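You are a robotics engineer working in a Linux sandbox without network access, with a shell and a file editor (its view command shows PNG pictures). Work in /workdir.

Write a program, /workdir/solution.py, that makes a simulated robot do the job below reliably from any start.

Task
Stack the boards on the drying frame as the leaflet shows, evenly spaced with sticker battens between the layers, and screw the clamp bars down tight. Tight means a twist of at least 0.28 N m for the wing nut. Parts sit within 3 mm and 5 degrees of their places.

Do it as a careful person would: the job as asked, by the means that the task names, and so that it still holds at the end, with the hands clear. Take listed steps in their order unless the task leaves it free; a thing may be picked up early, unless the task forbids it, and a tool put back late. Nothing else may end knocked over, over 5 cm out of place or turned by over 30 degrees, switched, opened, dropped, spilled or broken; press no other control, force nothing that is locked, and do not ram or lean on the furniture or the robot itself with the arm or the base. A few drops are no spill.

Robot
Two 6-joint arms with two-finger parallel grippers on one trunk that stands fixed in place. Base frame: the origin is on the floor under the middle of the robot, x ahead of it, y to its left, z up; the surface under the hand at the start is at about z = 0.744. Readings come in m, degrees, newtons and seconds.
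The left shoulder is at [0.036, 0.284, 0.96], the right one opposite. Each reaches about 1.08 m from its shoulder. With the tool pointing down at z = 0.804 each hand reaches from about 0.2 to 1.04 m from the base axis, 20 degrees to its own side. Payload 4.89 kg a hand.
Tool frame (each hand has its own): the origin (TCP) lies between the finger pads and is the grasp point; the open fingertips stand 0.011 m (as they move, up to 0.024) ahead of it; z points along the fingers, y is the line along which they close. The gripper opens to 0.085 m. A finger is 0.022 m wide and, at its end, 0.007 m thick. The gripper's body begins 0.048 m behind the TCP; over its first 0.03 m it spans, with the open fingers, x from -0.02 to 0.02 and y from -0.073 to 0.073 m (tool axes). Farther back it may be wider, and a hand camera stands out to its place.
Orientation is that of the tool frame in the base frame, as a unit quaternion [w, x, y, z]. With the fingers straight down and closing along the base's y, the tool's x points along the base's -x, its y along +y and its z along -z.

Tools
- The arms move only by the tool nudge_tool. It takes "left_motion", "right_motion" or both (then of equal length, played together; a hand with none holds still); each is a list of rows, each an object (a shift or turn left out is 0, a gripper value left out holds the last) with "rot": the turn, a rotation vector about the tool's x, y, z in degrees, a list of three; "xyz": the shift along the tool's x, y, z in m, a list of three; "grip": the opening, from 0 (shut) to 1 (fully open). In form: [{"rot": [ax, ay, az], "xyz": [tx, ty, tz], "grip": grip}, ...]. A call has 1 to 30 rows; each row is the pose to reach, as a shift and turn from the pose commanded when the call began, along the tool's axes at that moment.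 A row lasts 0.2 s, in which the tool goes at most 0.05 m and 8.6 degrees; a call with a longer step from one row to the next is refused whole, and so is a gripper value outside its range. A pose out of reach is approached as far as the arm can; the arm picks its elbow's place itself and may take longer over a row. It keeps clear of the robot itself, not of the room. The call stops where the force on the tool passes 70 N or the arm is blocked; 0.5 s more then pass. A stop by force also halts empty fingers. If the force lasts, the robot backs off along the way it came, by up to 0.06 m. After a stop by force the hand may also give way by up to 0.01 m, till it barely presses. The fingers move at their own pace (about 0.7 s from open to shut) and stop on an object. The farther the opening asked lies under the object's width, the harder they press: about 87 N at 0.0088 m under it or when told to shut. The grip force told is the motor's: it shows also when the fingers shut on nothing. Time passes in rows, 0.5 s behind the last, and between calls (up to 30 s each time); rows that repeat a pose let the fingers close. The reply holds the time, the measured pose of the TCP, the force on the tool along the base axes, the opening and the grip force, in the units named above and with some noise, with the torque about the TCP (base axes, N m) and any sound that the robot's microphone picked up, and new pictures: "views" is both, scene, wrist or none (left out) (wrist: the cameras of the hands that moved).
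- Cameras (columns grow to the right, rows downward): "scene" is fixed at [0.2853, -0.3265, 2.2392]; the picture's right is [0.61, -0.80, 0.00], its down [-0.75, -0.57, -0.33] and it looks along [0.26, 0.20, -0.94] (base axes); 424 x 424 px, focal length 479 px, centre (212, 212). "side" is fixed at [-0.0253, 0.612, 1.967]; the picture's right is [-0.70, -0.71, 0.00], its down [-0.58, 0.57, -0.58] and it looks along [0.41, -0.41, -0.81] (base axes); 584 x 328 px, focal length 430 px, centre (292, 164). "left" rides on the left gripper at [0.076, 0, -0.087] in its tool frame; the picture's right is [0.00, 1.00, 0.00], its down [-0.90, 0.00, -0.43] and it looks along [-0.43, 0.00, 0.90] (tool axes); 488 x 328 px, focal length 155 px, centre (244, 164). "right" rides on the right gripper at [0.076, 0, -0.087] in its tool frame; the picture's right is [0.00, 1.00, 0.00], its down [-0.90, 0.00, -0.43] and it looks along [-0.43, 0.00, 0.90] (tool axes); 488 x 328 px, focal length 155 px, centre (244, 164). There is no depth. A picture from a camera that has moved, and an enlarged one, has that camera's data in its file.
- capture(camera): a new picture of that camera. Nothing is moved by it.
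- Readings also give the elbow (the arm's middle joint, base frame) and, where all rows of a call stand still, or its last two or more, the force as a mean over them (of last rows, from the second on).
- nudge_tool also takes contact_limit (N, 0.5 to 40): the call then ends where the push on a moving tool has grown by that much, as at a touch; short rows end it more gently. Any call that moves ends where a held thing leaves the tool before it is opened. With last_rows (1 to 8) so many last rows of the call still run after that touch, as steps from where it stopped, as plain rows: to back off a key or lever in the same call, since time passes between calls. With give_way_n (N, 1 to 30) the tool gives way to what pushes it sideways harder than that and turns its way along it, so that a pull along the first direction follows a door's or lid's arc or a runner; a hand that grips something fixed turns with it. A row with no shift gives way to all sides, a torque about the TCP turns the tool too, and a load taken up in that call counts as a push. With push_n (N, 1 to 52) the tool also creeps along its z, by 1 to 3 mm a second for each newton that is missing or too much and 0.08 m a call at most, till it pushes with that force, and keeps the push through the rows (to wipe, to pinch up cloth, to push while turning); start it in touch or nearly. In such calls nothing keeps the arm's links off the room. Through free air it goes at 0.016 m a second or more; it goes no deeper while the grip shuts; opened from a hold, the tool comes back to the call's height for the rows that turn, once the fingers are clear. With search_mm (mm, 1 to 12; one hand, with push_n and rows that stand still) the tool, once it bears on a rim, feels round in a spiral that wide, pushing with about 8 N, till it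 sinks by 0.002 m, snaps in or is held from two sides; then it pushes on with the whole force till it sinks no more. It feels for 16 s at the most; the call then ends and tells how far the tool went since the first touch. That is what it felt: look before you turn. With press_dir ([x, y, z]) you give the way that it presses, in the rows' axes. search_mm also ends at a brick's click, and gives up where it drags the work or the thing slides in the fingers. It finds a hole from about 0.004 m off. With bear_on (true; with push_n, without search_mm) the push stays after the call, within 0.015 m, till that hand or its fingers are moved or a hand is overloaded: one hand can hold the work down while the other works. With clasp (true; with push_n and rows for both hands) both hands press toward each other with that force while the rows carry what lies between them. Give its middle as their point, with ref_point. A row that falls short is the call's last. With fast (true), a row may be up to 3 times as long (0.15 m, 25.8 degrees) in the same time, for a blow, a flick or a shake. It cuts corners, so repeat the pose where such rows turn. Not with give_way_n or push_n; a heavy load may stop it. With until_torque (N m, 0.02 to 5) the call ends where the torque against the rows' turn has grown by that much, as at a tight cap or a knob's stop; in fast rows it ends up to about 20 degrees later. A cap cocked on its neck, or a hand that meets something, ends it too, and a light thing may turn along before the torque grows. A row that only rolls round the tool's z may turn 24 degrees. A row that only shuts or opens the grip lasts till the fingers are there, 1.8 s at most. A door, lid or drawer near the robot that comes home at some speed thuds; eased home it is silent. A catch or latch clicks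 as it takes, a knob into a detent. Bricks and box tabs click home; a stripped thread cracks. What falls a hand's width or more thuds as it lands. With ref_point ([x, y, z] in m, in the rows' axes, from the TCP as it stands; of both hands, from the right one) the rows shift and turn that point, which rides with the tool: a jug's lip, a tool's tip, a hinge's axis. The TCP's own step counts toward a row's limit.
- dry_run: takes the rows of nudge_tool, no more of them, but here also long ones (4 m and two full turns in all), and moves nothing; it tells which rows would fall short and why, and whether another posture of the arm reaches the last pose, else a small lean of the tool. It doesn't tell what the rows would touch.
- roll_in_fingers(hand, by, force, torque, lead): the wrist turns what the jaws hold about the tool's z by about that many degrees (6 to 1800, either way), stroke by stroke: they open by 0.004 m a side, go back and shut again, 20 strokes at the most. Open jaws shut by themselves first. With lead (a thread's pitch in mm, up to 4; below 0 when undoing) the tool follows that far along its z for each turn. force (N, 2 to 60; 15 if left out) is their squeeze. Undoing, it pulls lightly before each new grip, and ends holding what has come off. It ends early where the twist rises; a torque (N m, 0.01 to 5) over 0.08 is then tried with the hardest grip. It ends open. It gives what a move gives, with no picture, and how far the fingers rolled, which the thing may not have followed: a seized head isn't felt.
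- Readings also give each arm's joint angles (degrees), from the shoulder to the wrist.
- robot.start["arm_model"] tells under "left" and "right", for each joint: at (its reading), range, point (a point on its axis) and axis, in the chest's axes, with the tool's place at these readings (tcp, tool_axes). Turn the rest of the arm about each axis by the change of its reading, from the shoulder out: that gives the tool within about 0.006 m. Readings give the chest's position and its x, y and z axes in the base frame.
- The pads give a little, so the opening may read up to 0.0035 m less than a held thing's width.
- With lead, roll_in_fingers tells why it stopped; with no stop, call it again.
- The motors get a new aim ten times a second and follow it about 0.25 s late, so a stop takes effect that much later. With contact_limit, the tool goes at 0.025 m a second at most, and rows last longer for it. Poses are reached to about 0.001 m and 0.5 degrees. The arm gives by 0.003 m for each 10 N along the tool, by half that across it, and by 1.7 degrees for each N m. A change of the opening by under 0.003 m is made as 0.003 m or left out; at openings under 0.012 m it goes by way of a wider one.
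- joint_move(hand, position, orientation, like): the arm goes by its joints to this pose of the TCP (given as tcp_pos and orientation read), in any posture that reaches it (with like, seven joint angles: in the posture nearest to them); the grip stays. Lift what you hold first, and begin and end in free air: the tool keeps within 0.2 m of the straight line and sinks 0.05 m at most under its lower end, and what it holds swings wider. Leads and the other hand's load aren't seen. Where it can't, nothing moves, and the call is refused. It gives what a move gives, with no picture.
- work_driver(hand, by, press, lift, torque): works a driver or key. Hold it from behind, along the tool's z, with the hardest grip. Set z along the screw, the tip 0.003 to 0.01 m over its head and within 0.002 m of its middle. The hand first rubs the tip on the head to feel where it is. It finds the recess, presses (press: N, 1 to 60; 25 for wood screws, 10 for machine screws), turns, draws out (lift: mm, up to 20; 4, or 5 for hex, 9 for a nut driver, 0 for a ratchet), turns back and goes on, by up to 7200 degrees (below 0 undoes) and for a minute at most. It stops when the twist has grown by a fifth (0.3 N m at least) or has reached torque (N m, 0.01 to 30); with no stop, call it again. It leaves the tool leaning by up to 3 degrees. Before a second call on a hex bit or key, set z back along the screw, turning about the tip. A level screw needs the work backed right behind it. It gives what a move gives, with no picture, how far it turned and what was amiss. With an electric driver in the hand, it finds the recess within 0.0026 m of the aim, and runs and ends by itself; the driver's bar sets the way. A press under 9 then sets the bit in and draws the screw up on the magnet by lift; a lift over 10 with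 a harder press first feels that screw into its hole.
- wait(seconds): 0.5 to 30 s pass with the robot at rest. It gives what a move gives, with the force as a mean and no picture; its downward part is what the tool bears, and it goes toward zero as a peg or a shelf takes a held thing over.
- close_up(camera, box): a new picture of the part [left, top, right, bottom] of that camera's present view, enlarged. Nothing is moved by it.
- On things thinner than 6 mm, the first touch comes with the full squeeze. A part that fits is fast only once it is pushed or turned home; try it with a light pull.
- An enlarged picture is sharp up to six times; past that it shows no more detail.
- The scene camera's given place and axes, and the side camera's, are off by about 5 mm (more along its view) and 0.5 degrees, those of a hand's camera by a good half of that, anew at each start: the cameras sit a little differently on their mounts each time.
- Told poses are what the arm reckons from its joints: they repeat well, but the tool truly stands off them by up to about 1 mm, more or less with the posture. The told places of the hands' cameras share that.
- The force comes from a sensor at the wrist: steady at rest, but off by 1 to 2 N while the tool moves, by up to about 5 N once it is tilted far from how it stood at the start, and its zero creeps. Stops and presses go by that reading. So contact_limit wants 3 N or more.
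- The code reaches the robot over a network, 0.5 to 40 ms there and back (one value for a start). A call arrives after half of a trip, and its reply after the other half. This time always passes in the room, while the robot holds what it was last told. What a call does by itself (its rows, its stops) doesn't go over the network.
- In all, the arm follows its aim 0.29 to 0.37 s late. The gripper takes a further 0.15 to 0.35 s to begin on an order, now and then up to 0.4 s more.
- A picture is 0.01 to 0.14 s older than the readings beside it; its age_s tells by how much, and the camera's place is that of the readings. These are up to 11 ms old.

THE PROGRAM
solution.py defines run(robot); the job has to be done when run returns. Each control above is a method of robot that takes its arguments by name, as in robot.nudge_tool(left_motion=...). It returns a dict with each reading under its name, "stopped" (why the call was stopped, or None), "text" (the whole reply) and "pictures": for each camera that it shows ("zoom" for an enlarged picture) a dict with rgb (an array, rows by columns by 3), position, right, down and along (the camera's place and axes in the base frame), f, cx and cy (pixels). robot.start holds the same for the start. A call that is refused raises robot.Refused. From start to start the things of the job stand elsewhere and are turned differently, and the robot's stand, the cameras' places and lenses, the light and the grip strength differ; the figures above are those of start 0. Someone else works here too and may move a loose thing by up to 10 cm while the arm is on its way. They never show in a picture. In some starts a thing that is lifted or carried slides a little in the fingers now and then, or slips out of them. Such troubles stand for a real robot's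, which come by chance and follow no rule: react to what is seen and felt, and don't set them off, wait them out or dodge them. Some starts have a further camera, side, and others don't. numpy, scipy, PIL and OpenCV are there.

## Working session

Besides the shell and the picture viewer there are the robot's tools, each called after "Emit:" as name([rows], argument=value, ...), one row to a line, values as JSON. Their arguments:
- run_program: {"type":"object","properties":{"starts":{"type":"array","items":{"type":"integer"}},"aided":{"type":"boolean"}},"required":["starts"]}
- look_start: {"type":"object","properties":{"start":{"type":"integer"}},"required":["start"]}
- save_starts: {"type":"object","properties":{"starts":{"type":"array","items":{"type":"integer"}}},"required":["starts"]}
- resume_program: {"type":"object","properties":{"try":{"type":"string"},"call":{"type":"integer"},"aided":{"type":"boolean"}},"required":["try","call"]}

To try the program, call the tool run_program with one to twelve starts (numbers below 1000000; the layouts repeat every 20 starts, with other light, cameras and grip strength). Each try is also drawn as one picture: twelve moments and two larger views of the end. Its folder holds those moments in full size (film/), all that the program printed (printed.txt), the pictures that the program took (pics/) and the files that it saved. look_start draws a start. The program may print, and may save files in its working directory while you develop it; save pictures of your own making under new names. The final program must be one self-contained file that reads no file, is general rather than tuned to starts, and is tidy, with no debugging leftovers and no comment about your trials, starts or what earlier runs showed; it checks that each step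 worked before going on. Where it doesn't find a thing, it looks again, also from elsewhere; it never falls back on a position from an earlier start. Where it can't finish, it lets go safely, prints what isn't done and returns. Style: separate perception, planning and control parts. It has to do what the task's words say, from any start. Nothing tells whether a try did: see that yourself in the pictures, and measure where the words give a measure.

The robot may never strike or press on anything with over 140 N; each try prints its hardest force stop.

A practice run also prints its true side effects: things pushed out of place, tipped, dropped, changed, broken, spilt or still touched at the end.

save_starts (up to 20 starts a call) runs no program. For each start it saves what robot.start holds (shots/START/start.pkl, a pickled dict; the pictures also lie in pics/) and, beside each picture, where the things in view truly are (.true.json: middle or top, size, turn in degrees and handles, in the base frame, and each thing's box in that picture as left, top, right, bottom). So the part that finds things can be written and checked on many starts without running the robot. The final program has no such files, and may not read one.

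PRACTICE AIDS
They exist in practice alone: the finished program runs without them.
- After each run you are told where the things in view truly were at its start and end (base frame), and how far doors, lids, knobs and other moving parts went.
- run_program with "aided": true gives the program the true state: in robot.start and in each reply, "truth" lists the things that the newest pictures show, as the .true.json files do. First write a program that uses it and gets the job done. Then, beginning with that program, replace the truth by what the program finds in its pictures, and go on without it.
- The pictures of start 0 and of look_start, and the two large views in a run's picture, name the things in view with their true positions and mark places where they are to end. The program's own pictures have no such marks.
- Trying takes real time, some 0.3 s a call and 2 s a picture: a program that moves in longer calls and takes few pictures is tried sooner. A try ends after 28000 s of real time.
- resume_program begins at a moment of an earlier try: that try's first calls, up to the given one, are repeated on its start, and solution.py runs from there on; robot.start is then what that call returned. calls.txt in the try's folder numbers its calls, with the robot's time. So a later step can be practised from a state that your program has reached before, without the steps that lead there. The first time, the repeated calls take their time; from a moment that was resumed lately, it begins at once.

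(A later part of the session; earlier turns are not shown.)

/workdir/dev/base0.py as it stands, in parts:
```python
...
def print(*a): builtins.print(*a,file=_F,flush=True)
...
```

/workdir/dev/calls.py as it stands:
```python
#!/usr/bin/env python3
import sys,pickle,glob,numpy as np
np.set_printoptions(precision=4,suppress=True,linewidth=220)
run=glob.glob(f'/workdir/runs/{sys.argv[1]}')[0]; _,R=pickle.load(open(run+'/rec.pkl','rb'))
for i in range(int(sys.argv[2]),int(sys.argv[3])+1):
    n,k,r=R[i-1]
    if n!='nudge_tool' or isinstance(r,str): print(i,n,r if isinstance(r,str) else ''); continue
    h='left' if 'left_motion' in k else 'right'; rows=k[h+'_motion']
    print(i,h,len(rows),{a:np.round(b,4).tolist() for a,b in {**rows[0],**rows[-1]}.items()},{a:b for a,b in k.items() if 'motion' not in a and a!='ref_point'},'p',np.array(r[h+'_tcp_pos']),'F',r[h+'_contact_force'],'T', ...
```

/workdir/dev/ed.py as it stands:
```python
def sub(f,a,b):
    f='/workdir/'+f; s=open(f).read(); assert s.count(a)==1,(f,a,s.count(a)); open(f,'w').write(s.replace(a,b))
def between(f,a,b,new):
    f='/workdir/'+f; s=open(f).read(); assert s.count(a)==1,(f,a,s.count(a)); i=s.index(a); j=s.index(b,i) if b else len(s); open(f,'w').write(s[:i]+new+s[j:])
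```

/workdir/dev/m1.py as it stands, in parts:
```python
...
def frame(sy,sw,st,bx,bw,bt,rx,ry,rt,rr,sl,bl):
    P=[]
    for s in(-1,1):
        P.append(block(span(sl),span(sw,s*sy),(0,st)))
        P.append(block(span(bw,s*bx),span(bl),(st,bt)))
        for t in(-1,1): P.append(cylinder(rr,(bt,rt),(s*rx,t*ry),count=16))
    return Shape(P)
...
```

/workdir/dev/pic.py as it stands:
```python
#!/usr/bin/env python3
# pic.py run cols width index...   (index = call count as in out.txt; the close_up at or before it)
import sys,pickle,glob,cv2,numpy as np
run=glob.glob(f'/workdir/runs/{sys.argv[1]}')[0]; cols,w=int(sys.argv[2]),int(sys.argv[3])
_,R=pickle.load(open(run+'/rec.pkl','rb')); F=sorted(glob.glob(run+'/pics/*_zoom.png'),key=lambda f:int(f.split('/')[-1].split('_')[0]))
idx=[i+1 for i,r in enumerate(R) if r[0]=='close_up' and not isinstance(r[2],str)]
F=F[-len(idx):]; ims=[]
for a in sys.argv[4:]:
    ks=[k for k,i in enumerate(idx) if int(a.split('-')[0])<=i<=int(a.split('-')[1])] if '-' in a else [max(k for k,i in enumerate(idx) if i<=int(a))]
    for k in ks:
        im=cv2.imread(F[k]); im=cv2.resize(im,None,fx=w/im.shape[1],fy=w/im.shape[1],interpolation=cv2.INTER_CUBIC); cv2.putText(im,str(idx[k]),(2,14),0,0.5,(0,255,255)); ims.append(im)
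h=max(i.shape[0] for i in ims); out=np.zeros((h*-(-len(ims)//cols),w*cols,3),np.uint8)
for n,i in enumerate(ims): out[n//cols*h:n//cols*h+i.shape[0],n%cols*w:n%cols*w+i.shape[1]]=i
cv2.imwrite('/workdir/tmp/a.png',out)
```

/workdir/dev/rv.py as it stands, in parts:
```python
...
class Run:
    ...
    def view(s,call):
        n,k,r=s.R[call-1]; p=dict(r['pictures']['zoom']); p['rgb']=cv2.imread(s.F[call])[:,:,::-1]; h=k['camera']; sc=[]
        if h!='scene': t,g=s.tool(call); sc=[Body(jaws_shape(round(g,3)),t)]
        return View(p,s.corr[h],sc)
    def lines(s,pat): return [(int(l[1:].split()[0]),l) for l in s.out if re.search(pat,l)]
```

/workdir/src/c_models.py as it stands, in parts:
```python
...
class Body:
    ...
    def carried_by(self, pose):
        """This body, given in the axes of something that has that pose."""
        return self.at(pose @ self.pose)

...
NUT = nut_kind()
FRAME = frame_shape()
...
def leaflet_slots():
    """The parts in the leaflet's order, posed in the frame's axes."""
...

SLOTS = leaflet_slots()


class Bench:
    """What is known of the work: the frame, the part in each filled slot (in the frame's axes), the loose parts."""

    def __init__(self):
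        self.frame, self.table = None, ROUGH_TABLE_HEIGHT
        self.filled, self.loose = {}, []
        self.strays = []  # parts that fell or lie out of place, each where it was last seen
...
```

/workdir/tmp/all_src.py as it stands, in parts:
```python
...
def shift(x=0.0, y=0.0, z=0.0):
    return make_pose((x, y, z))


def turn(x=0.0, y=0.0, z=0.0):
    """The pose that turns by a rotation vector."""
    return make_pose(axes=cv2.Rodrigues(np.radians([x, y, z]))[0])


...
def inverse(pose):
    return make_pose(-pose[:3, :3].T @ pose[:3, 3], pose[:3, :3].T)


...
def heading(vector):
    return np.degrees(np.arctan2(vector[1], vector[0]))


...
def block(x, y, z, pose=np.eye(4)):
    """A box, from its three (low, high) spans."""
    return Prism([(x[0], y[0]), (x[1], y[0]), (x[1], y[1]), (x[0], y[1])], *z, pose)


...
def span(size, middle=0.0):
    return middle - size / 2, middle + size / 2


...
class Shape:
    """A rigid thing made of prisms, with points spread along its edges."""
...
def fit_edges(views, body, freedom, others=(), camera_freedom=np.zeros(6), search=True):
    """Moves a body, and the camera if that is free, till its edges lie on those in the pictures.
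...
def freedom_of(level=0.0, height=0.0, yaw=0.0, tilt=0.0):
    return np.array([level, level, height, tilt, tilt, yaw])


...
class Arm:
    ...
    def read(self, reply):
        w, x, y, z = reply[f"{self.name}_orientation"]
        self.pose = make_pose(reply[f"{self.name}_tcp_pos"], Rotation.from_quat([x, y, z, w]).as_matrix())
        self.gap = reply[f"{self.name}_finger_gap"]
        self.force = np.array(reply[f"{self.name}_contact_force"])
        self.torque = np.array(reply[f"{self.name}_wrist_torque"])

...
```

```bash
cd /workdir; python3 dev/calls.py 024_start2 78 82; python3 dev/calls.py 024_start2 90 97; sed -n '/^\[344 /,$p' runs/024_start2/out.txt | cut -c1-150 | awk 'NR>20' | head -150; python3 dev/pic.py 024_start2 3 400 79 91 95
```

```text
78 right 19 {'xyz': [0.0392, 0.1751, 0.1277], 'rot': [-0.0356, 0.01, 100.1598], 'grip': 0.6447} {} p [ 0.5687 -0.2949  0.8009] F [-0.4, 0.2, 2.4] T [-0.02, -0.09, 0.01] gap 0.0552 0.1 
79 close_up 
80 right 13 {'xyz': [-0.0006, 0.0, 0.04], 'rot': [-0.0712, -0.0136, -0.0291]} {'contact_limit': 5.0} p [ 0.5684 -0.2954  0.761 ] F [-0.4, 0.0, 2.3] T [0.01, -0.1, 0.01] gap 0.0552 0.2 
81 right 1 {'grip': 0.3682} {} p [ 0.5682 -0.2946  0.7684] F [-0.8, 0.8, 3.1] T [-0.06, -0.16, 0.0] gap 0.0321 0.0 stopped in row 1 (right hand):
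82 right 1 {'grip': 0.5506} {} p [ 0.5669 -0.2939  0.7666] F [-0.4, 0.0, 1.7] T [0.02, -0.09, 0.0] gap 0.0468 0.1 
90 right 19 {'xyz': [0.0379, 0.1747, 0.1279], 'rot': [0.0186, -0.1396, 100.6625], 'grip': 0.6447} {} p [ 0.5708 -0.2967  0.801 ] F [-0.5, 0.1, 1.7] T [-0.02, -0.11, 0.0] gap 0.0552 0.0 
91 close_up 
92 right 13 {'xyz': [-0.0007, 0.0005, 0.0401], 'rot': [-0.0512, -0.0025, 0.0323]} {'contact_limit': 5.0} p [ 0.5707 -0.2975  0.7612] F [-0.7, 0.0, 2.5] T [0.01, -0.14, 0.02] gap 0.0552 0.1 
93 right 1 {'grip': 0.3682} {} p [ 0.5706 -0.2975  0.7621] F [-0.9, 0.1, 5.4] T [-0.06, -0.18, -0.02] gap 0.0405 86.8 
94 right 4 {'xyz': [0.0, 0.0, -0.004], 'rot': [0.0, 0.0, 0.0]} {} p [ 0.5703 -0.2975  0.7646] F [-0.8, 0.1, 1.7] T [-0.01, -0.16, -0.02] gap 0.0405 85.7 
95 close_up 
96 right 5 {'xyz': [-0.0, -0.0, -0.038], 'rot': [0.0, 0.0, 0.0]} {} p [ 0.5706 -0.2975  0.8031] F [-1.0, -0.3, 1.2] T [0.04, -0.17, -0.02] gap 0.0405 86.2 
97 close_up 
[364 1389s] on -42.86 [ 0.8 -3.2  1.8] [-0.01  0.04  0.15] 0.042 [0.563  0.0883 0.919 ]
[365 1390s] on -42.05 [ 0.9 -3.1  1.4] [-0.05  0.09  0.13] 0.042 [0.563  0.0883 0.919 ]
[366 1390s] on -40.89 [ 0.8 -3.2  1.5] [-0.03  0.07  0.16] 0.042 [0.563  0.0883 0.919 ]
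[367 1391s] on -40.08 [ 0.4 -3.1  1.3] [-0.05  0.01  0.13] 0.042 [0.563  0.0883 0.9189]
[368 1392s] on -38.91 [ 0.7 -3.1  1.1] [-0.03  0.06  0.16] 0.042 [0.563  0.0883 0.9189]
[370 1395s] TIGHTEN 15 right
[375 1410s]   frame 0.81 [0.  0.7 0. ]mm [0.   0.   0.07]deg
[376 1410s]   nut on rod 0.94 [1.5 0.2 0.4]mm [ 0.    0.   -1.97]deg
[379 1424s]   stroke 61 -15.3 [-4.5 -0.9  3.8] [ 0.09 -0.16  0.04] 0.042 [ 0.7676 -0.1361  0.919 ]
[380 1430s]   stroke 61 45.9 [-4.9  0.1  3.8] [ 0.03 -0.19  0.04] 0.042 [ 0.7678 -0.1354  0.9187]
[381 1435s]   stroke 44 89.9 [-4.4  2.4  3. ] [ 0.   -0.17  0.04] 0.042 [ 0.7682 -0.1351  0.9186]
[383 1445s]   stroke 61 -29.1 [-4.8 -0.2  6.1] [ 0.02 -0.21  0.03] 0.042 [ 0.7677 -0.136   0.9187]
[384 1452s]   stroke 61 31.8 [-4.8  0.1  5.6] [-0.23 -0.2   0.05] 0.042 [ 0.7677 -0.1355  0.9185]
[385 1458s]   stroke 58 90.0 [-3.3  2.1  5.9] [0.02 0.11 0.06] 0.042 [ 0.7681 -0.1353  0.9183]
[387 1465s]   stroke 14 -76.0 [-1.3 -0.6  2.8] [ 0.07 -0.21  0.07] 0.042 [ 0.7681 -0.1365  0.9182]
[388 1466s]   twist -75.1 [-1.3 -0.9  2.9] [ 0.13 -0.22  0.07] 0.042
[389 1466s]   twist -74.6 [-1.2 -0.5  3. ] [ 0.06 -0.21  0.08] 0.042
[390 1467s]   twist -73.5 [-1.  -0.1  2.6] [ 0.01 -0.18  0.08] 0.042
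[391 1468s]   twist -72.9 [-1.3  0.   2.8] [ 0.   -0.2   0.09] 0.042
[392 1469s]   twist -72.0 [-0.9 -0.4  3.1] [ 0.04 -0.16  0.07] 0.042
[393 1470s]   twist -71.1 [-1.   0.   3.2] [ 0.   -0.17  0.07] 0.042
[394 1470s]   twist -70.4 [-1.1  0.   3. ] [-0.01 -0.18  0.07] 0.042
[395 1471s]   twist -69.6 [-0.9  0.1  3.1] [-0.02 -0.19  0.07] 0.042
[396 1472s]   twist -68.7 [-1.  -0.1  2.6] [-0.01 -0.16  0.09] 0.042
[397 1473s]   twist -68.1 [-0.9 -0.5  2.7] [ 0.06 -0.16  0.09] 0.042
[398 1479s]   stroke 61 -7.2 [-5.1 -0.6  3.4] [ 0.05 -0.27  0.15] 0.042 [ 0.7676 -0.136   0.918 ]
[399 1488s]     ~ stopped in row 29 (right hand): the torque grew by the amount asked; the commanded pose is now the measured one
[399 1488s]   stroke 61 50.2 [-1.9  0.   3.1] [ 0.04 -0.17  0.05] 0.042 [ 0.7679 -0.1354  0.9176]
[400 1488s]   twist 50.2 [-1.2 -0.3  3. ] [ 0.02 -0.19  0.51] 0.042
[402 1491s] TIGHTEN 16 right
[405 1495s]   frame 0.89 [-1.3  0.4  0. ]mm [ 0.    0.   -0.31]deg
[406 1495s]   nut on rod 0.95 [-0.8  0.3  0.3]mm [ 0.    0.   -3.13]deg
[409 1509s]   stroke 61 67.9 [-0.9 -0.1  2.8] [-0.02 -0.16  0.07] 0.042 [ 0.5579 -0.1311  0.9202]
[410 1512s]   stroke 22 89.7 [0.2 0.3 3.2] [-0.05 -0.12  0.06] 0.042 [ 0.5581 -0.131   0.9202]
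[412 1526s]   stroke 61 -29.4 [3.1 0.6 3.1] [-0.01 -0.15  0.11] 0.042 [ 0.5589 -0.1308  0.9193]
[413 1535s]   stroke 61 31.8 [3.8 0.  3.4] [-0.84 -0.1   0.16] 0.042 [ 0.5592 -0.1317  0.919 ]
[414 1545s]   stroke 58 89.3 [ 0.9 -2.4  4. ] [-0.26  0.11  0.19] 0.042 [ 0.558  -0.1322  0.9189]
[416 1549s]     ~ stopped in row 3 (right hand): the torque grew by the amount asked; the commanded pose is now the measured one
[416 1549s]   stroke 61 -89.5 [-1.5 -0.2  3.4] [ 0.03 -0.19 -0.17] 0.042 [ 0.5578 -0.1307  0.9193]
[417 1550s]   twist -89.4 [-1.  -0.2  2.8] [-0.01 -0.19  0.14] 0.042
[418 1551s]   twist -88.6 [-1.3 -0.4  3.3] [-0.02 -0.18  0.16] 0.042
[419 1552s]   twist -87.7 [-1.1 -0.4  3.1] [ 0.02 -0.2   0.19] 0.042
[420 1553s]   twist -87.0 [-1.3  0.   3. ] [ 0.04 -0.21  0.18] 0.042
[421 1554s]   twist -86.3 [-0.9 -0.5  2.9] [ 0.08 -0.19  0.2 ] 0.042
[422 1554s]   twist -85.5 [-0.5 -0.3  3. ] [ 0.03 -0.16  0.17] 0.042
[423 1555s]   twist -84.7 [-0.6 -0.4  3.1] [-0.06 -0.16  0.2 ] 0.042
[424 1556s]   twist -83.9 [-0.9 -0.5  3. ] [ 0.07 -0.23  0.17] 0.042
[425 1557s]   twist -83.2 [-0.7  0.   2.8] [-0.05 -0.16  0.18] 0.042
[426 1558s]   twist -82.3 [-1.1 -0.5  3.4] [ 0.   -0.17  0.17] 0.042
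[427 1564s]     ~ stopped in row 19 (right hand): the torque grew by the amount asked; the commanded pose is now the measured one
[427 1564s]   stroke 61 -47.1 [-2.9 -1.   5.3] [ 0.07 -0.11 -0.25] 0.042 [ 0.5581 -0.1307  0.9192]
[428 1565s]   twist -47.1 [-1.5 -0.4  3.6] [ 0.01 -0.21  0.16] 0.042
[429 1566s]   twist -46.4 [-1.1  0.2  3.2] [ 0.01 -0.31  0.29] 0.042
[430 1566s]   twist -45.6 [0.2 0.2 3.1] [-0.03 -0.27  0.32] 0.042
[431 1567s]   twist -44.7 [-0.3 -0.2  3.1] [-0.2  -0.01  0.21] 0.042
[432 1568s]   twist -44.0 [-0.3 -0.3  2.6] [-0.22  0.03  0.23] 0.042
[433 1569s]   twist -43.2 [1.  0.5 2.8] [-0.09 -0.22  0.28] 0.042
[434 1570s]   twist -42.4 [-0.6 -0.1  2.6] [ 0.1  -0.35  0.28] 0.042
[435 1570s]   twist -41.5 [-2.8 -1.4  4. ] [ 0.25 -0.35  0.28] 0.042
[436 1571s]   twist -40.8 [-3.2 -1.2  5.3] [ 0.06 -0.15  0.21] 0.042
[437 1572s]   twist -40.1 [-1.2 -1.1  3.9] [-0.07  0.03  0.24] 0.042
[438 1583s]     ~ stopped in row 29 (right hand): the torque grew by the amount asked; the commanded pose is now the measured one
[438 1583s]   stroke 61 18.9 [-4.6 -3.9  6.8] [ 0.77 -0.24 -0.35] 0.042 [ 0.5582 -0.1312  0.9189]
[439 1584s]   twist 18.8 [0.7 0.6 3.4] [-1.07 -0.07  0.27] 0.042
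[440 1585s]   twist 19.3 [-3.7 -3.8  5.7] [ 0.93 -0.18  0.02] 0.042
[441 1585s]   twist 20.1 [1.1 3.7 3.7] [-0.74 -0.31  0.46] 0.042
[442 1586s]   twist 20.8 [-1.3  0.   3.1] [ 0.65 -0.52  0.31] 0.042
[443 1587s]   twist 21.7 [-0.5 -0.6  3.4] [-0.8  -0.05  0.3 ] 0.042
[444 1588s]   twist 22.3 [-3.5 -2.5  4.7] [ 0.93 -0.45  0.22] 0.042
[445 1589s]   twist 22.3 [-0.4  0.3  3.3] [ 0.49 -0.4   0.83] 0.042
[447 1592s] TIGHTEN 17 left
[452 1608s]   frame 0.75 [-0.6  0.1  0. ]mm [0.   0.   0.07]deg
[453 1608s]   nut on rod 0.94 [-1.3  0.1  0.2]mm [ 0.    0.   -0.79]deg
[456 1621s]   stroke 61 -10.9 [ 4.5 -3.1  4.1] [-0.03  0.12  0.09] 0.042 [0.7732 0.0834 0.9187]
[457 1627s]   stroke 61 49.8 [ 1.1 -2.2  4.1] [-0.34  0.12  0.11] 0.042 [0.773  0.0827 0.9183]
[458 1631s]   stroke 40 89.6 [ 1.2 -3.4  4. ] [0.01 0.05 0.09] 0.042 [0.7725 0.0827 0.9182]
[460 1644s]   stroke 61 -29.4 [ 0.6 -0.5  1.8] [-0.03  0.11  0.11] 0.0417 [0.7731 0.0835 0.918 ]
[461 1650s]   stroke 61 31.6 [ 1.  -2.7  1.6] [-0.06  0.08  0.13] 0.0417 [0.7729 0.083  0.9177]
[462 1656s]     ~ stopped in row 28 (left hand): the torque grew by the amount asked; the commanded pose is now the measured one
[462 1656s]   stroke 58 85.1 [1.  0.8 1.5] [-0.04  0.19  0.02] 0.042 [0.7724 0.083  0.9175]
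[463 1657s]   twist 85.2 [ 0.1 -0.6  1.5] [-0.03  0.09  0.26] 0.042
[464 1658s]   twist 85.2 [ 0.4 -0.2  1.4] [-0.05  0.04  0.57] 0.042
[466 1661s] TIGHTEN 18 left
[469 1664s]   frame 0.87 [ 0.5 -0.   0. ]mm [0.   0.   0.12]deg
[470 1664s]   nut on rod 1.0 [-0.3 -0.4  0. ]mm [0.   0.   0.07]deg
[473 1673s]     ~ stopped in row 3 (left hand): the torque grew by the amount asked; the commanded pose is now the measured one
[473 1673s]   stroke 61 -38.2 [ 5.5 -4.4  1.4] [ 0.64  0.19 -0.32] 0.042 [0.5626 0.0889 0.9188]
[474 1674s]   twist -38.2 [ 3.  -2.5  1.5] [ 1.26  0.52 -0.06] 0.042
[475 1675s]   twist -37.3 [ 4.  -1.9  1.5] [ 1.09  0.19 -0.1 ] 0.042
[476 1676s]   twist -36.5 [ 4.2 -4.   1.3] [ 1.1   0.32 -0.07] 0.042
[477 1677s]   twist -35.9 [ 3.5 -0.9  1.3] [1.11 0.44 0.01] 0.042
[478 1677s]   twist -34.8 [ 2.6 -1.8  1.5] [ 1.32  0.34 -0.04] 0.042
[479 1678s]   twist -34.1 [-4.  7.  6.] [-0.26 -0.06  0.45] 0.042
[480 1679s]   twist -33.3 [1.8 2.7 1.4] [-0.97 -0.34  0.01] 0.042
[481 1680s]   twist -32.6 [-1.3  4.9  1.4] [-1.52 -0.16  0.23] 0.042
[482 1681s]   twist -31.5 [-3.3  6.6  2.2] [-1.01 -0.12  0.38] 0.042
[483 1682s]   twist -31.1 [0.6 1.1 2. ] [1.14 0.44 0.24] 0.042
[484 1683s]     ~ stopped in row 2 (left hand): the torque grew by the amount asked; the commanded pose is now the measured one
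[484 1683s]   stroke 61 -30.2 [-2.6  4.4  3.9] [0.33 0.01 0.08] 0.042 [0.5625 0.089  0.9183]
[485 1684s]   twist -30.1 [-1.6  3.3  2.4] [-1.46 -0.16  0.19] 0.042
[486 1684s]   twist -29.2 [ 2.8 -3.4  1.8] [ 1.08  0.21 -0.15] 0.042
[487 1685s]   twist -28.3 [0.8 1.2 1.2] [1.36 0.27 0.03] 0.042
[488 1686s]   twist -27.6 [ 1.  -0.5  0.9] [-0.95 -0.22 -0.02] 0.042
[489 1687s]   twist -26.8 [ 2.2 -2.3  1.2] [ 1.22  0.28 -0.05] 0.042
[490 1688s]   twist -26.0 [-4.3  7.9  6.1] [ 0.14 -0.19  0.49] 0.042
[491 1688s]   twist -25.1 [-1.6  6.3  1. ] [-0.28  0.03  0.44] 0.042
[492 1689s]   twist -24.4 [0.8 2.1 1.2] [-1.41 -0.04  0.14] 0.042
[493 1690s]   twist -24.0 [ 2.9 -2.2  1.4] [ 0.74  0.05 -0.21] 0.042
[494 1691s]   twist -22.8 [ 1.7 -2.5  1.6] [ 1.14  0.1  -0.07] 0.042
[495 1692s]     ~ stopped in row 2 (left hand): the torque grew by the amount asked; the commanded pose is now the measured one
[495 1692s]   stroke 61 -21.9 [ 1.4 -3.   1. ] [ 1.27  0.12 -0.28] 0.042 [0.5625 0.0895 0.9177]
[496 1693s]   twist -22.0 [0.8 0.4 1.3] [1.29 0.15 0.11] 0.042
[497 1694s]   twist -21.2 [-1.9  5.6  3.8] [-0.57  0.09  0.43] 0.042
[498 1694s]   twist -20.2 [-2.2  5.3  2.9] [-1.16  0.01  0.4 ] 0.042
[499 1695s]   twist -19.5 [-0.1  4.9  1.3] [-1.53  0.16  0.27] 0.042
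[500 1696s]   twist -18.8 [ 2.  -1.4  0.9] [1.27 0.05 0.06] 0.042
[501 1698s]   twist -17.8 [-0.7  4.2  1.4] [-1.54  0.15  0.25] 0.042
[502 1698s]   twist -17.4 [-0.4  5.2  1.1] [0.49 0.2  0.4 ] 0.042
[503 1699s]   twist -16.6 [ 0.7 -0.1  1.8] [1.31 0.11 0.2 ] 0.042
[504 1700s]   twist -15.6 [-0.2  0.   1.1] [ 1.41 -0.08  0.1 ] 0.042
[505 1701s]   twist -14.8 [0.6 1.2 1.5] [1.31 0.07 0.37] 0.042
[506 1702s]     ~ stopped in row 2 (left hand): the torque grew by the amount asked; the commanded pose is now the measured one
[506 1702s]   stroke 61 -13.8 [ 0.1 -1.7  1. ] [ 1.23 -0.18 -0.26] 0.042 [0.5624 0.0896 0.9177]
[507 1703s]   twist -14.0 [ 1.1 -4.2  1.3] [ 0.97 -0.03 -0.18] 0.042
[508 1704s]   twist -13.2 [ 1.7 -3.4  1.1] [ 0.92 -0.11 -0.12] 0.042
[509 1704s]   twist -12.3 [ 1.5 -4.1  1.7] [ 0.83 -0.08 -0.13] 0.042
[510 1705s]   twist -11.7 [-0.2 -2.1  1.4] [-0.61 -0.12 -0.08] 0.042
[511 1706s]   twist -10.9 [0.  6.  1.3] [-1.64  0.4   0.28] 0.042
[512 1708s]   twist -9.9 [0.7 4.7 3.2] [-0.17  0.33  0.43] 0.042
[513 1708s]   twist -9.2 [ 0.9 -2.2  1.3] [ 1.29 -0.21  0.05] 0.042
[514 1709s]   twist -8.4 [ 1.4 -4.1  1.3] [ 1.12 -0.07 -0.2 ] 0.042
[515 1710s]   twist -7.7 [-0.1  3.9  1.1] [-1.24  0.25  0.11] 0.042
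[516 1711s]   twist -6.9 [0.3 2.5 1.5] [-1.3   0.34  0.19] 0.042
[517 1715s]     ~ stopped in row 18 (left hand): the torque grew by the amount asked; the commanded pose is now the measured one
[517 1715s]   stroke 61 26.6 [-3.1 -0.5  3.1] [ 0.32 -0.22 -0.37] 0.042 [0.5626 0.0903 0.9163]
[518 1716s]   twist 26.6 [2.5 3.1 1.5] [-0.57  0.77  0.5 ] 0.042
[519 1717s]   twist 27.1 [2.5 0.7 1.3] [ 0.8  -0.86  0.46] 0.042
[520 1718s]   twist 27.6 [ 0.1 -0.5  1.4] [ 0.79 -0.83  0.45] 0.042
[521 1718s]   twist 28.1 [0.5 1.6 1.6] [ 0.78 -0.74  0.5 ] 0.042
[522 1719s]   twist 28.8 [3.1 4.2 1.2] [ 0.56 -0.54  0.91] 0.042
[524 1722s] TIGHTEN 15 right
[529 1737s]   frame 0.59 [ 4.3 -0.9  0. ]mm [0.   0.   0.22]deg
[530 1737s]   nut on rod 0.37 [-0.2 -2.8  0.1]mm [  0.     0.   -19.61]deg
[530 1737s] SETBACK a wing nut is not on its rod as it was left [ 0.713  -0.0778  1.0841]
[530 1737s] TIGHTEN 15 right
[532 1739s]   frame 0.63 [-0.7 -0.8  0. ]mm [0.   0.   0.12]deg
[533 1739s]   nut on rod 0.31 [-1.2 -0.7  0.2]mm [  0.     0.   -12.48]deg
[533 1739s] SETBACK a wing nut is not on its rod as it was left [ 0.7171 -0.0745  1.0844]
[533 1739s] TIGHTEN 15 right
[535 1740s]   frame 0.66 [-0.2  0.1  0. ]mm [0. 0. 0.]deg
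```

View /workdir/tmp/a.png

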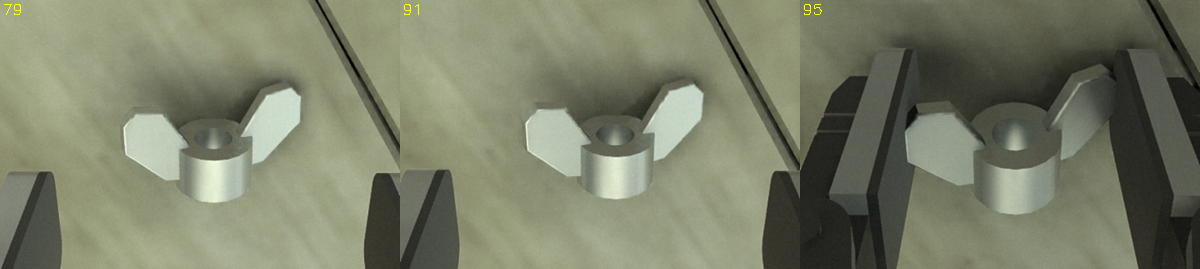

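```bash
cd /workdir; sed -n '/^\[535 /,$p' runs/024_start2/out.txt | cut -c1-150 | grep -v "TIGHTEN 15\|SETBACK"; python3 dev/pic.py 024_start2 3 440 375 529 530 532 533 545
```

```text
[535 1740s]   frame 0.66 [-0.2  0.1  0. ]mm [0. 0. 0.]deg
[536 1740s]   nut on rod 0.31 [-0.1 -1.3 -0. ]mm [0.   0.   3.19]deg
[538 1742s]   frame 0.63 [0.1 0.  0. ]mm [0.   0.   0.01]deg
[539 1742s]   nut on rod 0.31 [-0.6 -0.7  0. ]mm [0.   0.   2.13]deg
[541 1743s]   frame 0.61 [-0. -0.  0.]mm [0.   0.   0.01]deg
[542 1743s]   nut on rod 0.34 [ 1.  -0.9 -0.2]mm [0.   0.   7.87]deg
[544 1745s]   frame 0.64 [0.1 0.  0. ]mm [ 0.    0.   -0.01]deg
[545 1745s]   nut on rod 0.38 [-0.9  0.   0.1]mm [0.   0.   3.15]deg
[547 1746s]   frame 0.59 [-0.  -0.1  0. ]mm [ 0.    0.   -0.01]deg
[548 1746s]   nut on rod 0.35 [-0.6 -0.4  0.1]mm [0.   0.   2.82]deg
[550 1748s]   frame 0.63 [-0.1  0.   0. ]mm [0.   0.   0.01]deg
[551 1748s]   nut on rod 0.34 [-0.8 -0.3  0.1]mm [0.   0.   2.41]deg
[551 1748s] GIVEUP a wing nut is not on its rod as it was left
[553 1756s] END real 1432 cpu 11
```

View /workdir/tmp/a.png

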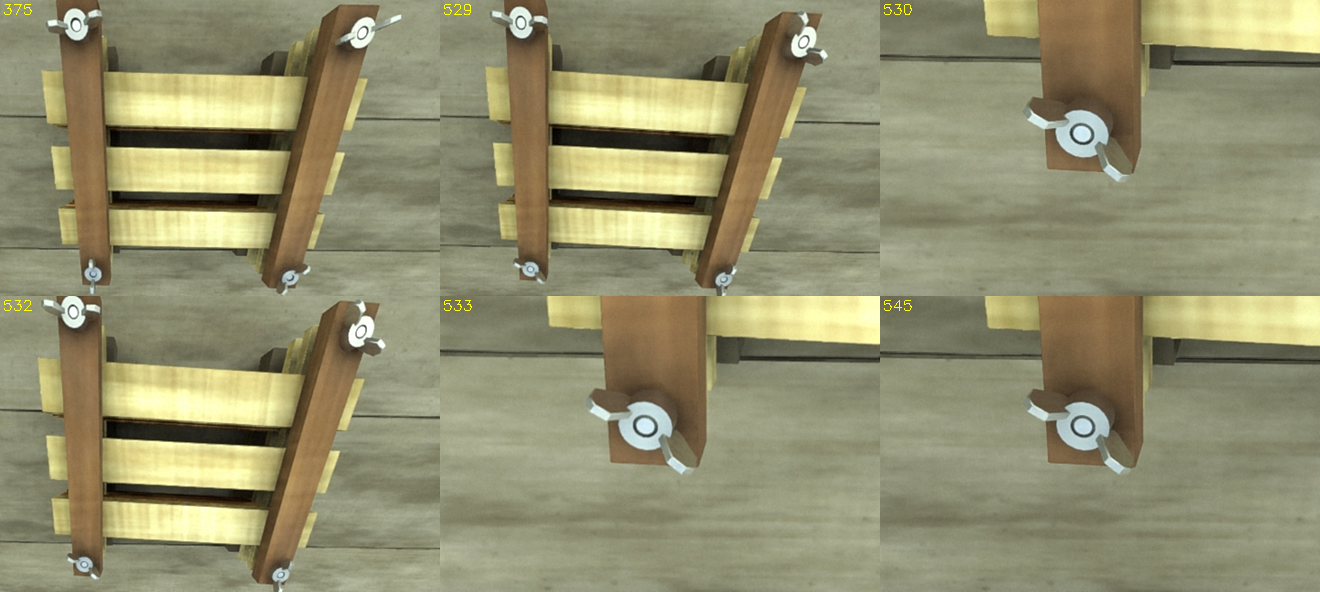

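```bash
cd /workdir; python3 - <<'E'
exec(open('dev/ed.py').read())
sub('src/c_models.py','''SLOTS = leaflet_slots()
''','''SLOTS = leaflet_slots()


@lru_cache(maxsize=4)
def stack_shape(slots):
    """The frame with the timber in those slots, as one rigid thing."""
    return Shape(FRAME.prisms + [block(span(slot.kind.length), span(slot.kind.width), (0, slot.kind.height), slot.pose)
                                 for slot in slots if slot.kind is not NUT])
''')
E
cat > dev/t11.py <<'E'
exec(open('/workdir/dev/rv.py').read())
rng=np.random.default_rng(1)
for n in (0,4,5):
    r=Run(f'023_start{n}'); k=0; seen=0; O=[]
    for c,l in r.lines(r'SLOT|  frame|  seat'):
        if 'SLOT' in l: k=int(l.split('SLOT')[1].split()[0]); continue
        if 'seat' in l: k+=1; seen=1; continue
        if not seen: continue
        seen=0
        v=r.view(c); slots=tuple(SLOTS[:k]); g=r.frame.pose@shift(*rng.normal(size=2)*0.003)@turn(z=rng.normal()*1.0)
        t=time.time()
        w=fit_edges([v],Body(stack_shape(slots),g),freedom_of(0.004,0,1.2))
        parts=[s.carried_by(w.body.pose) for s in slots]
        f=fit_edges([v],Body(FRAME,w.body.pose),freedom_of(0.0007,0,0.2),parts,search=False)
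        o=fit_edges([v],r.frame,freedom_of(0.002,0,0.5),parts)
        def d(f): x=inverse(r.frame.pose)@f.body.pose; return f'{f.support:.2f} {x[0,3]*1e3:5.1f}{x[1,3]*1e3:5.1f}{heading(x[:,0]):6.2f} |'
        print(n,k,d(w),d(f),d(o),round(time.time()-t,1))
E
python3 dev/t11.py
```

```text
0 1 0.93   0.1  0.1 -0.01 | 0.92   0.2  0.2 -0.02 | 0.92   0.2  0.2 -0.02 | 0.2
0 2 0.89   0.5 -0.4  0.10 | 0.87   0.5 -0.3  0.09 | 0.87   0.5 -0.3  0.09 | 0.2
0 3 0.88  -0.0 -0.0 -0.02 | 0.85   0.1  0.3 -0.05 | 0.85   0.1  0.3 -0.05 | 0.2
0 4 0.91   0.3 -0.6  0.14 | 0.85   0.3 -0.3  0.10 | 0.85   0.3 -0.3  0.09 | 0.2
0 5 0.91   0.5 -0.5  0.13 | 0.91   0.6 -0.2  0.11 | 0.90   0.6 -0.2  0.11 | 0.2
0 6 0.87  -0.4 -0.2  0.03 | 0.83  -0.3 -0.0 -0.03 | 0.84  -0.3 -0.0 -0.03 | 0.2
0 7 0.85  -0.3 -0.7  0.05 | 0.85  -0.2 -0.2 -0.01 | 0.86  -0.2 -0.2 -0.02 | 0.2
0 8 0.81  -0.2 -0.6  0.05 | 0.91  -0.2 -0.0  0.00 | 0.90  -0.2  0.0 -0.01 | 0.2
0 9 0.79   0.1 -1.2  0.19 | 0.85   0.2 -0.5  0.11 | 0.85   0.2 -0.5  0.10 | 0.2
0 10 0.78   0.4 -1.1  0.28 | 0.86   0.3 -0.3  0.15 | 0.87   0.2 -0.3  0.14 | 0.2
0 8 0.68   0.6 -0.3  0.07 | 0.75   0.7 -0.3  0.07 | 0.75   0.7 -0.4  0.08 | 0.2
0 11 0.86   0.7  0.1  0.02 | 0.81   0.5  0.0  0.09 | 0.82   0.5  0.0  0.09 | 0.3
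0 12 0.81   0.0  0.3 -0.06 | 0.82  -0.1  0.1 -0.01 | 0.82  -0.1  0.1 -0.00 | 0.2
0 13 0.82   0.0  0.1 -0.06 | 0.85  -0.1 -0.0 -0.02 | 0.85  -0.1 -0.0 -0.02 | 0.3
0 14 0.85   0.3 -0.5  0.06 | 0.84   0.2 -0.3  0.10 | 0.84   0.2 -0.2  0.10 | 0.3
0 15 0.79   0.2 -0.6  0.16 | 0.85   0.6 -0.4  0.15 | 0.84   0.6 -0.4  0.15 | 0.3
4 1 0.94   0.2 -0.1 -0.06 | 0.93   0.1 -0.1 -0.05 | 0.93   0.1 -0.1 -0.05 | 0.2
4 2 0.93   0.4 -0.2 -0.06 | 0.91   0.3 -0.3 -0.02 | 0.91   0.3 -0.3 -0.02 | 0.2
4 3 0.91  -0.4 -0.5 -0.11 | 0.84  -0.4 -0.3 -0.06 | 0.85  -0.3 -0.3 -0.03 | 0.2
4 4 0.88  -0.6 -0.3 -0.09 | 0.86  -0.7 -0.2 -0.06 | 0.86  -0.7 -0.2 -0.05 | 0.2
4 5 0.89  -0.8 -0.2 -0.07 | 0.81  -0.6 -0.1 -0.03 | 0.80  -0.6 -0.1 -0.02 | 0.2
4 6 0.92   0.1 -0.3 -0.03 | 0.90   0.0 -0.1  0.03 | 0.90   0.0 -0.1  0.03 | 0.2
4 7 0.90   0.1 -0.5 -0.10 | 0.92   0.1 -0.2  0.00 | 0.92   0.1 -0.2  0.02 | 0.2
4 8 0.87  -0.2 -0.8 -0.09 | 0.90   0.1 -0.2  0.04 | 0.90   0.1 -0.2  0.05 | 0.2
4 9 0.81  -0.9 -0.7 -0.13 | 0.86  -0.7 -0.5 -0.07 | 0.86  -0.6 -0.5 -0.07 | 0.2
4 10 0.82  -0.8 -0.8 -0.12 | 0.80  -0.3 -0.5  0.00 | 0.79  -0.3 -0.6  0.02 | 0.2
4 11 0.88  -0.6 -0.8 -0.08 | 0.85  -0.1 -0.2 -0.06 | 0.85  -0.1 -0.1 -0.06 | 0.2
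4 12 0.76  -0.6 -0.7 -0.06 | 0.85  -0.2 -0.4  0.01 | 0.86  -0.2 -0.4  0.01 | 0.3
4 13 0.80  -0.2 -0.3 -0.01 | 0.86  -0.1  0.0 -0.07 | 0.86  -0.1  0.0 -0.06 | 0.3
4 14 0.77  -0.9 -0.3 -0.07 | 0.76  -0.8 -0.2 -0.05 | 0.77  -0.7 -0.2 -0.05 | 0.3
4 15 0.76  -0.6 -0.3 -0.02 | 0.76  -0.4 -0.3 -0.03 | 0.76  -0.4 -0.3 -0.03 | 0.2
5 1 0.91   0.1  0.4  0.06 | 0.90   0.1  0.3  0.02 | 0.90   0.1  0.3  0.01 | 0.2
5 2 0.88   0.1  0.1  0.07 | 0.89   0.1  0.1  0.00 | 0.89   0.1  0.1 -0.00 | 0.2
5 3 0.87   0.5 -0.3 -0.01 | 0.81   0.6 -0.1 -0.06 | 0.80   0.6 -0.1 -0.06 | 0.2
5 4 0.90   0.7 -0.4  0.07 | 0.83   0.7 -0.1 -0.01 | 0.82   0.7 -0.1 -0.02 | 0.2
5 5 0.76   0.6 -0.5  0.08 | 0.75   0.6 -0.2  0.03 | 0.74   0.6 -0.2  0.03 | 0.2
5 6 0.76   0.9 -0.5 -0.05 | 0.83   0.8 -0.2 -0.03 | 0.83   0.8 -0.2 -0.02 | 0.2
5 6 0.91   0.3 -0.3  0.03 | 0.89   0.1 -0.1  0.00 | 0.89   0.1 -0.1  0.00 | 0.2
5 7 0.87  -0.0 -0.1  0.03 | 0.88  -0.1  0.1  0.02 | 0.88  -0.1  0.1  0.02 | 0.2
5 8 0.85  -0.1 -0.0  0.05 | 0.89  -0.2 -0.0  0.02 | 0.89  -0.2 -0.0  0.02 | 0.2
5 9 0.78   0.6 -0.6 -0.03 | 0.82   0.5 -0.3 -0.03 | 0.83   0.4 -0.3 -0.03 | 0.2
5 10 0.78   1.2 -0.5  0.03 | 0.82   0.8 -0.0 -0.02 | 0.82   0.7 -0.0 -0.03 | 0.2
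5 11 0.88   0.4  0.1  0.01 | 0.85  -0.2 -0.2  0.02 | 0.87  -0.2 -0.2  0.02 | 0.2
5 12 0.85   0.2  0.2  0.08 | 0.84  -0.3 -0.2  0.01 | 0.84  -0.3 -0.2 -0.00 | 0.3
5 13 0.79   1.4 -0.1 -0.04 | 0.84   1.0 -0.8  0.10 | 0.84   0.9 -0.9  0.11 | 0.3
5 14 0.85   1.0 -0.3  0.09 | 0.86   0.3 -0.1 -0.03 | 0.86   0.2 -0.1 -0.05 | 0.3
5 15 0.86   1.0 -0.2  0.04 | 0.87   0.6 -0.1 -0.04 | 0.88   0.3 -0.1 -0.04 | 0.3
```

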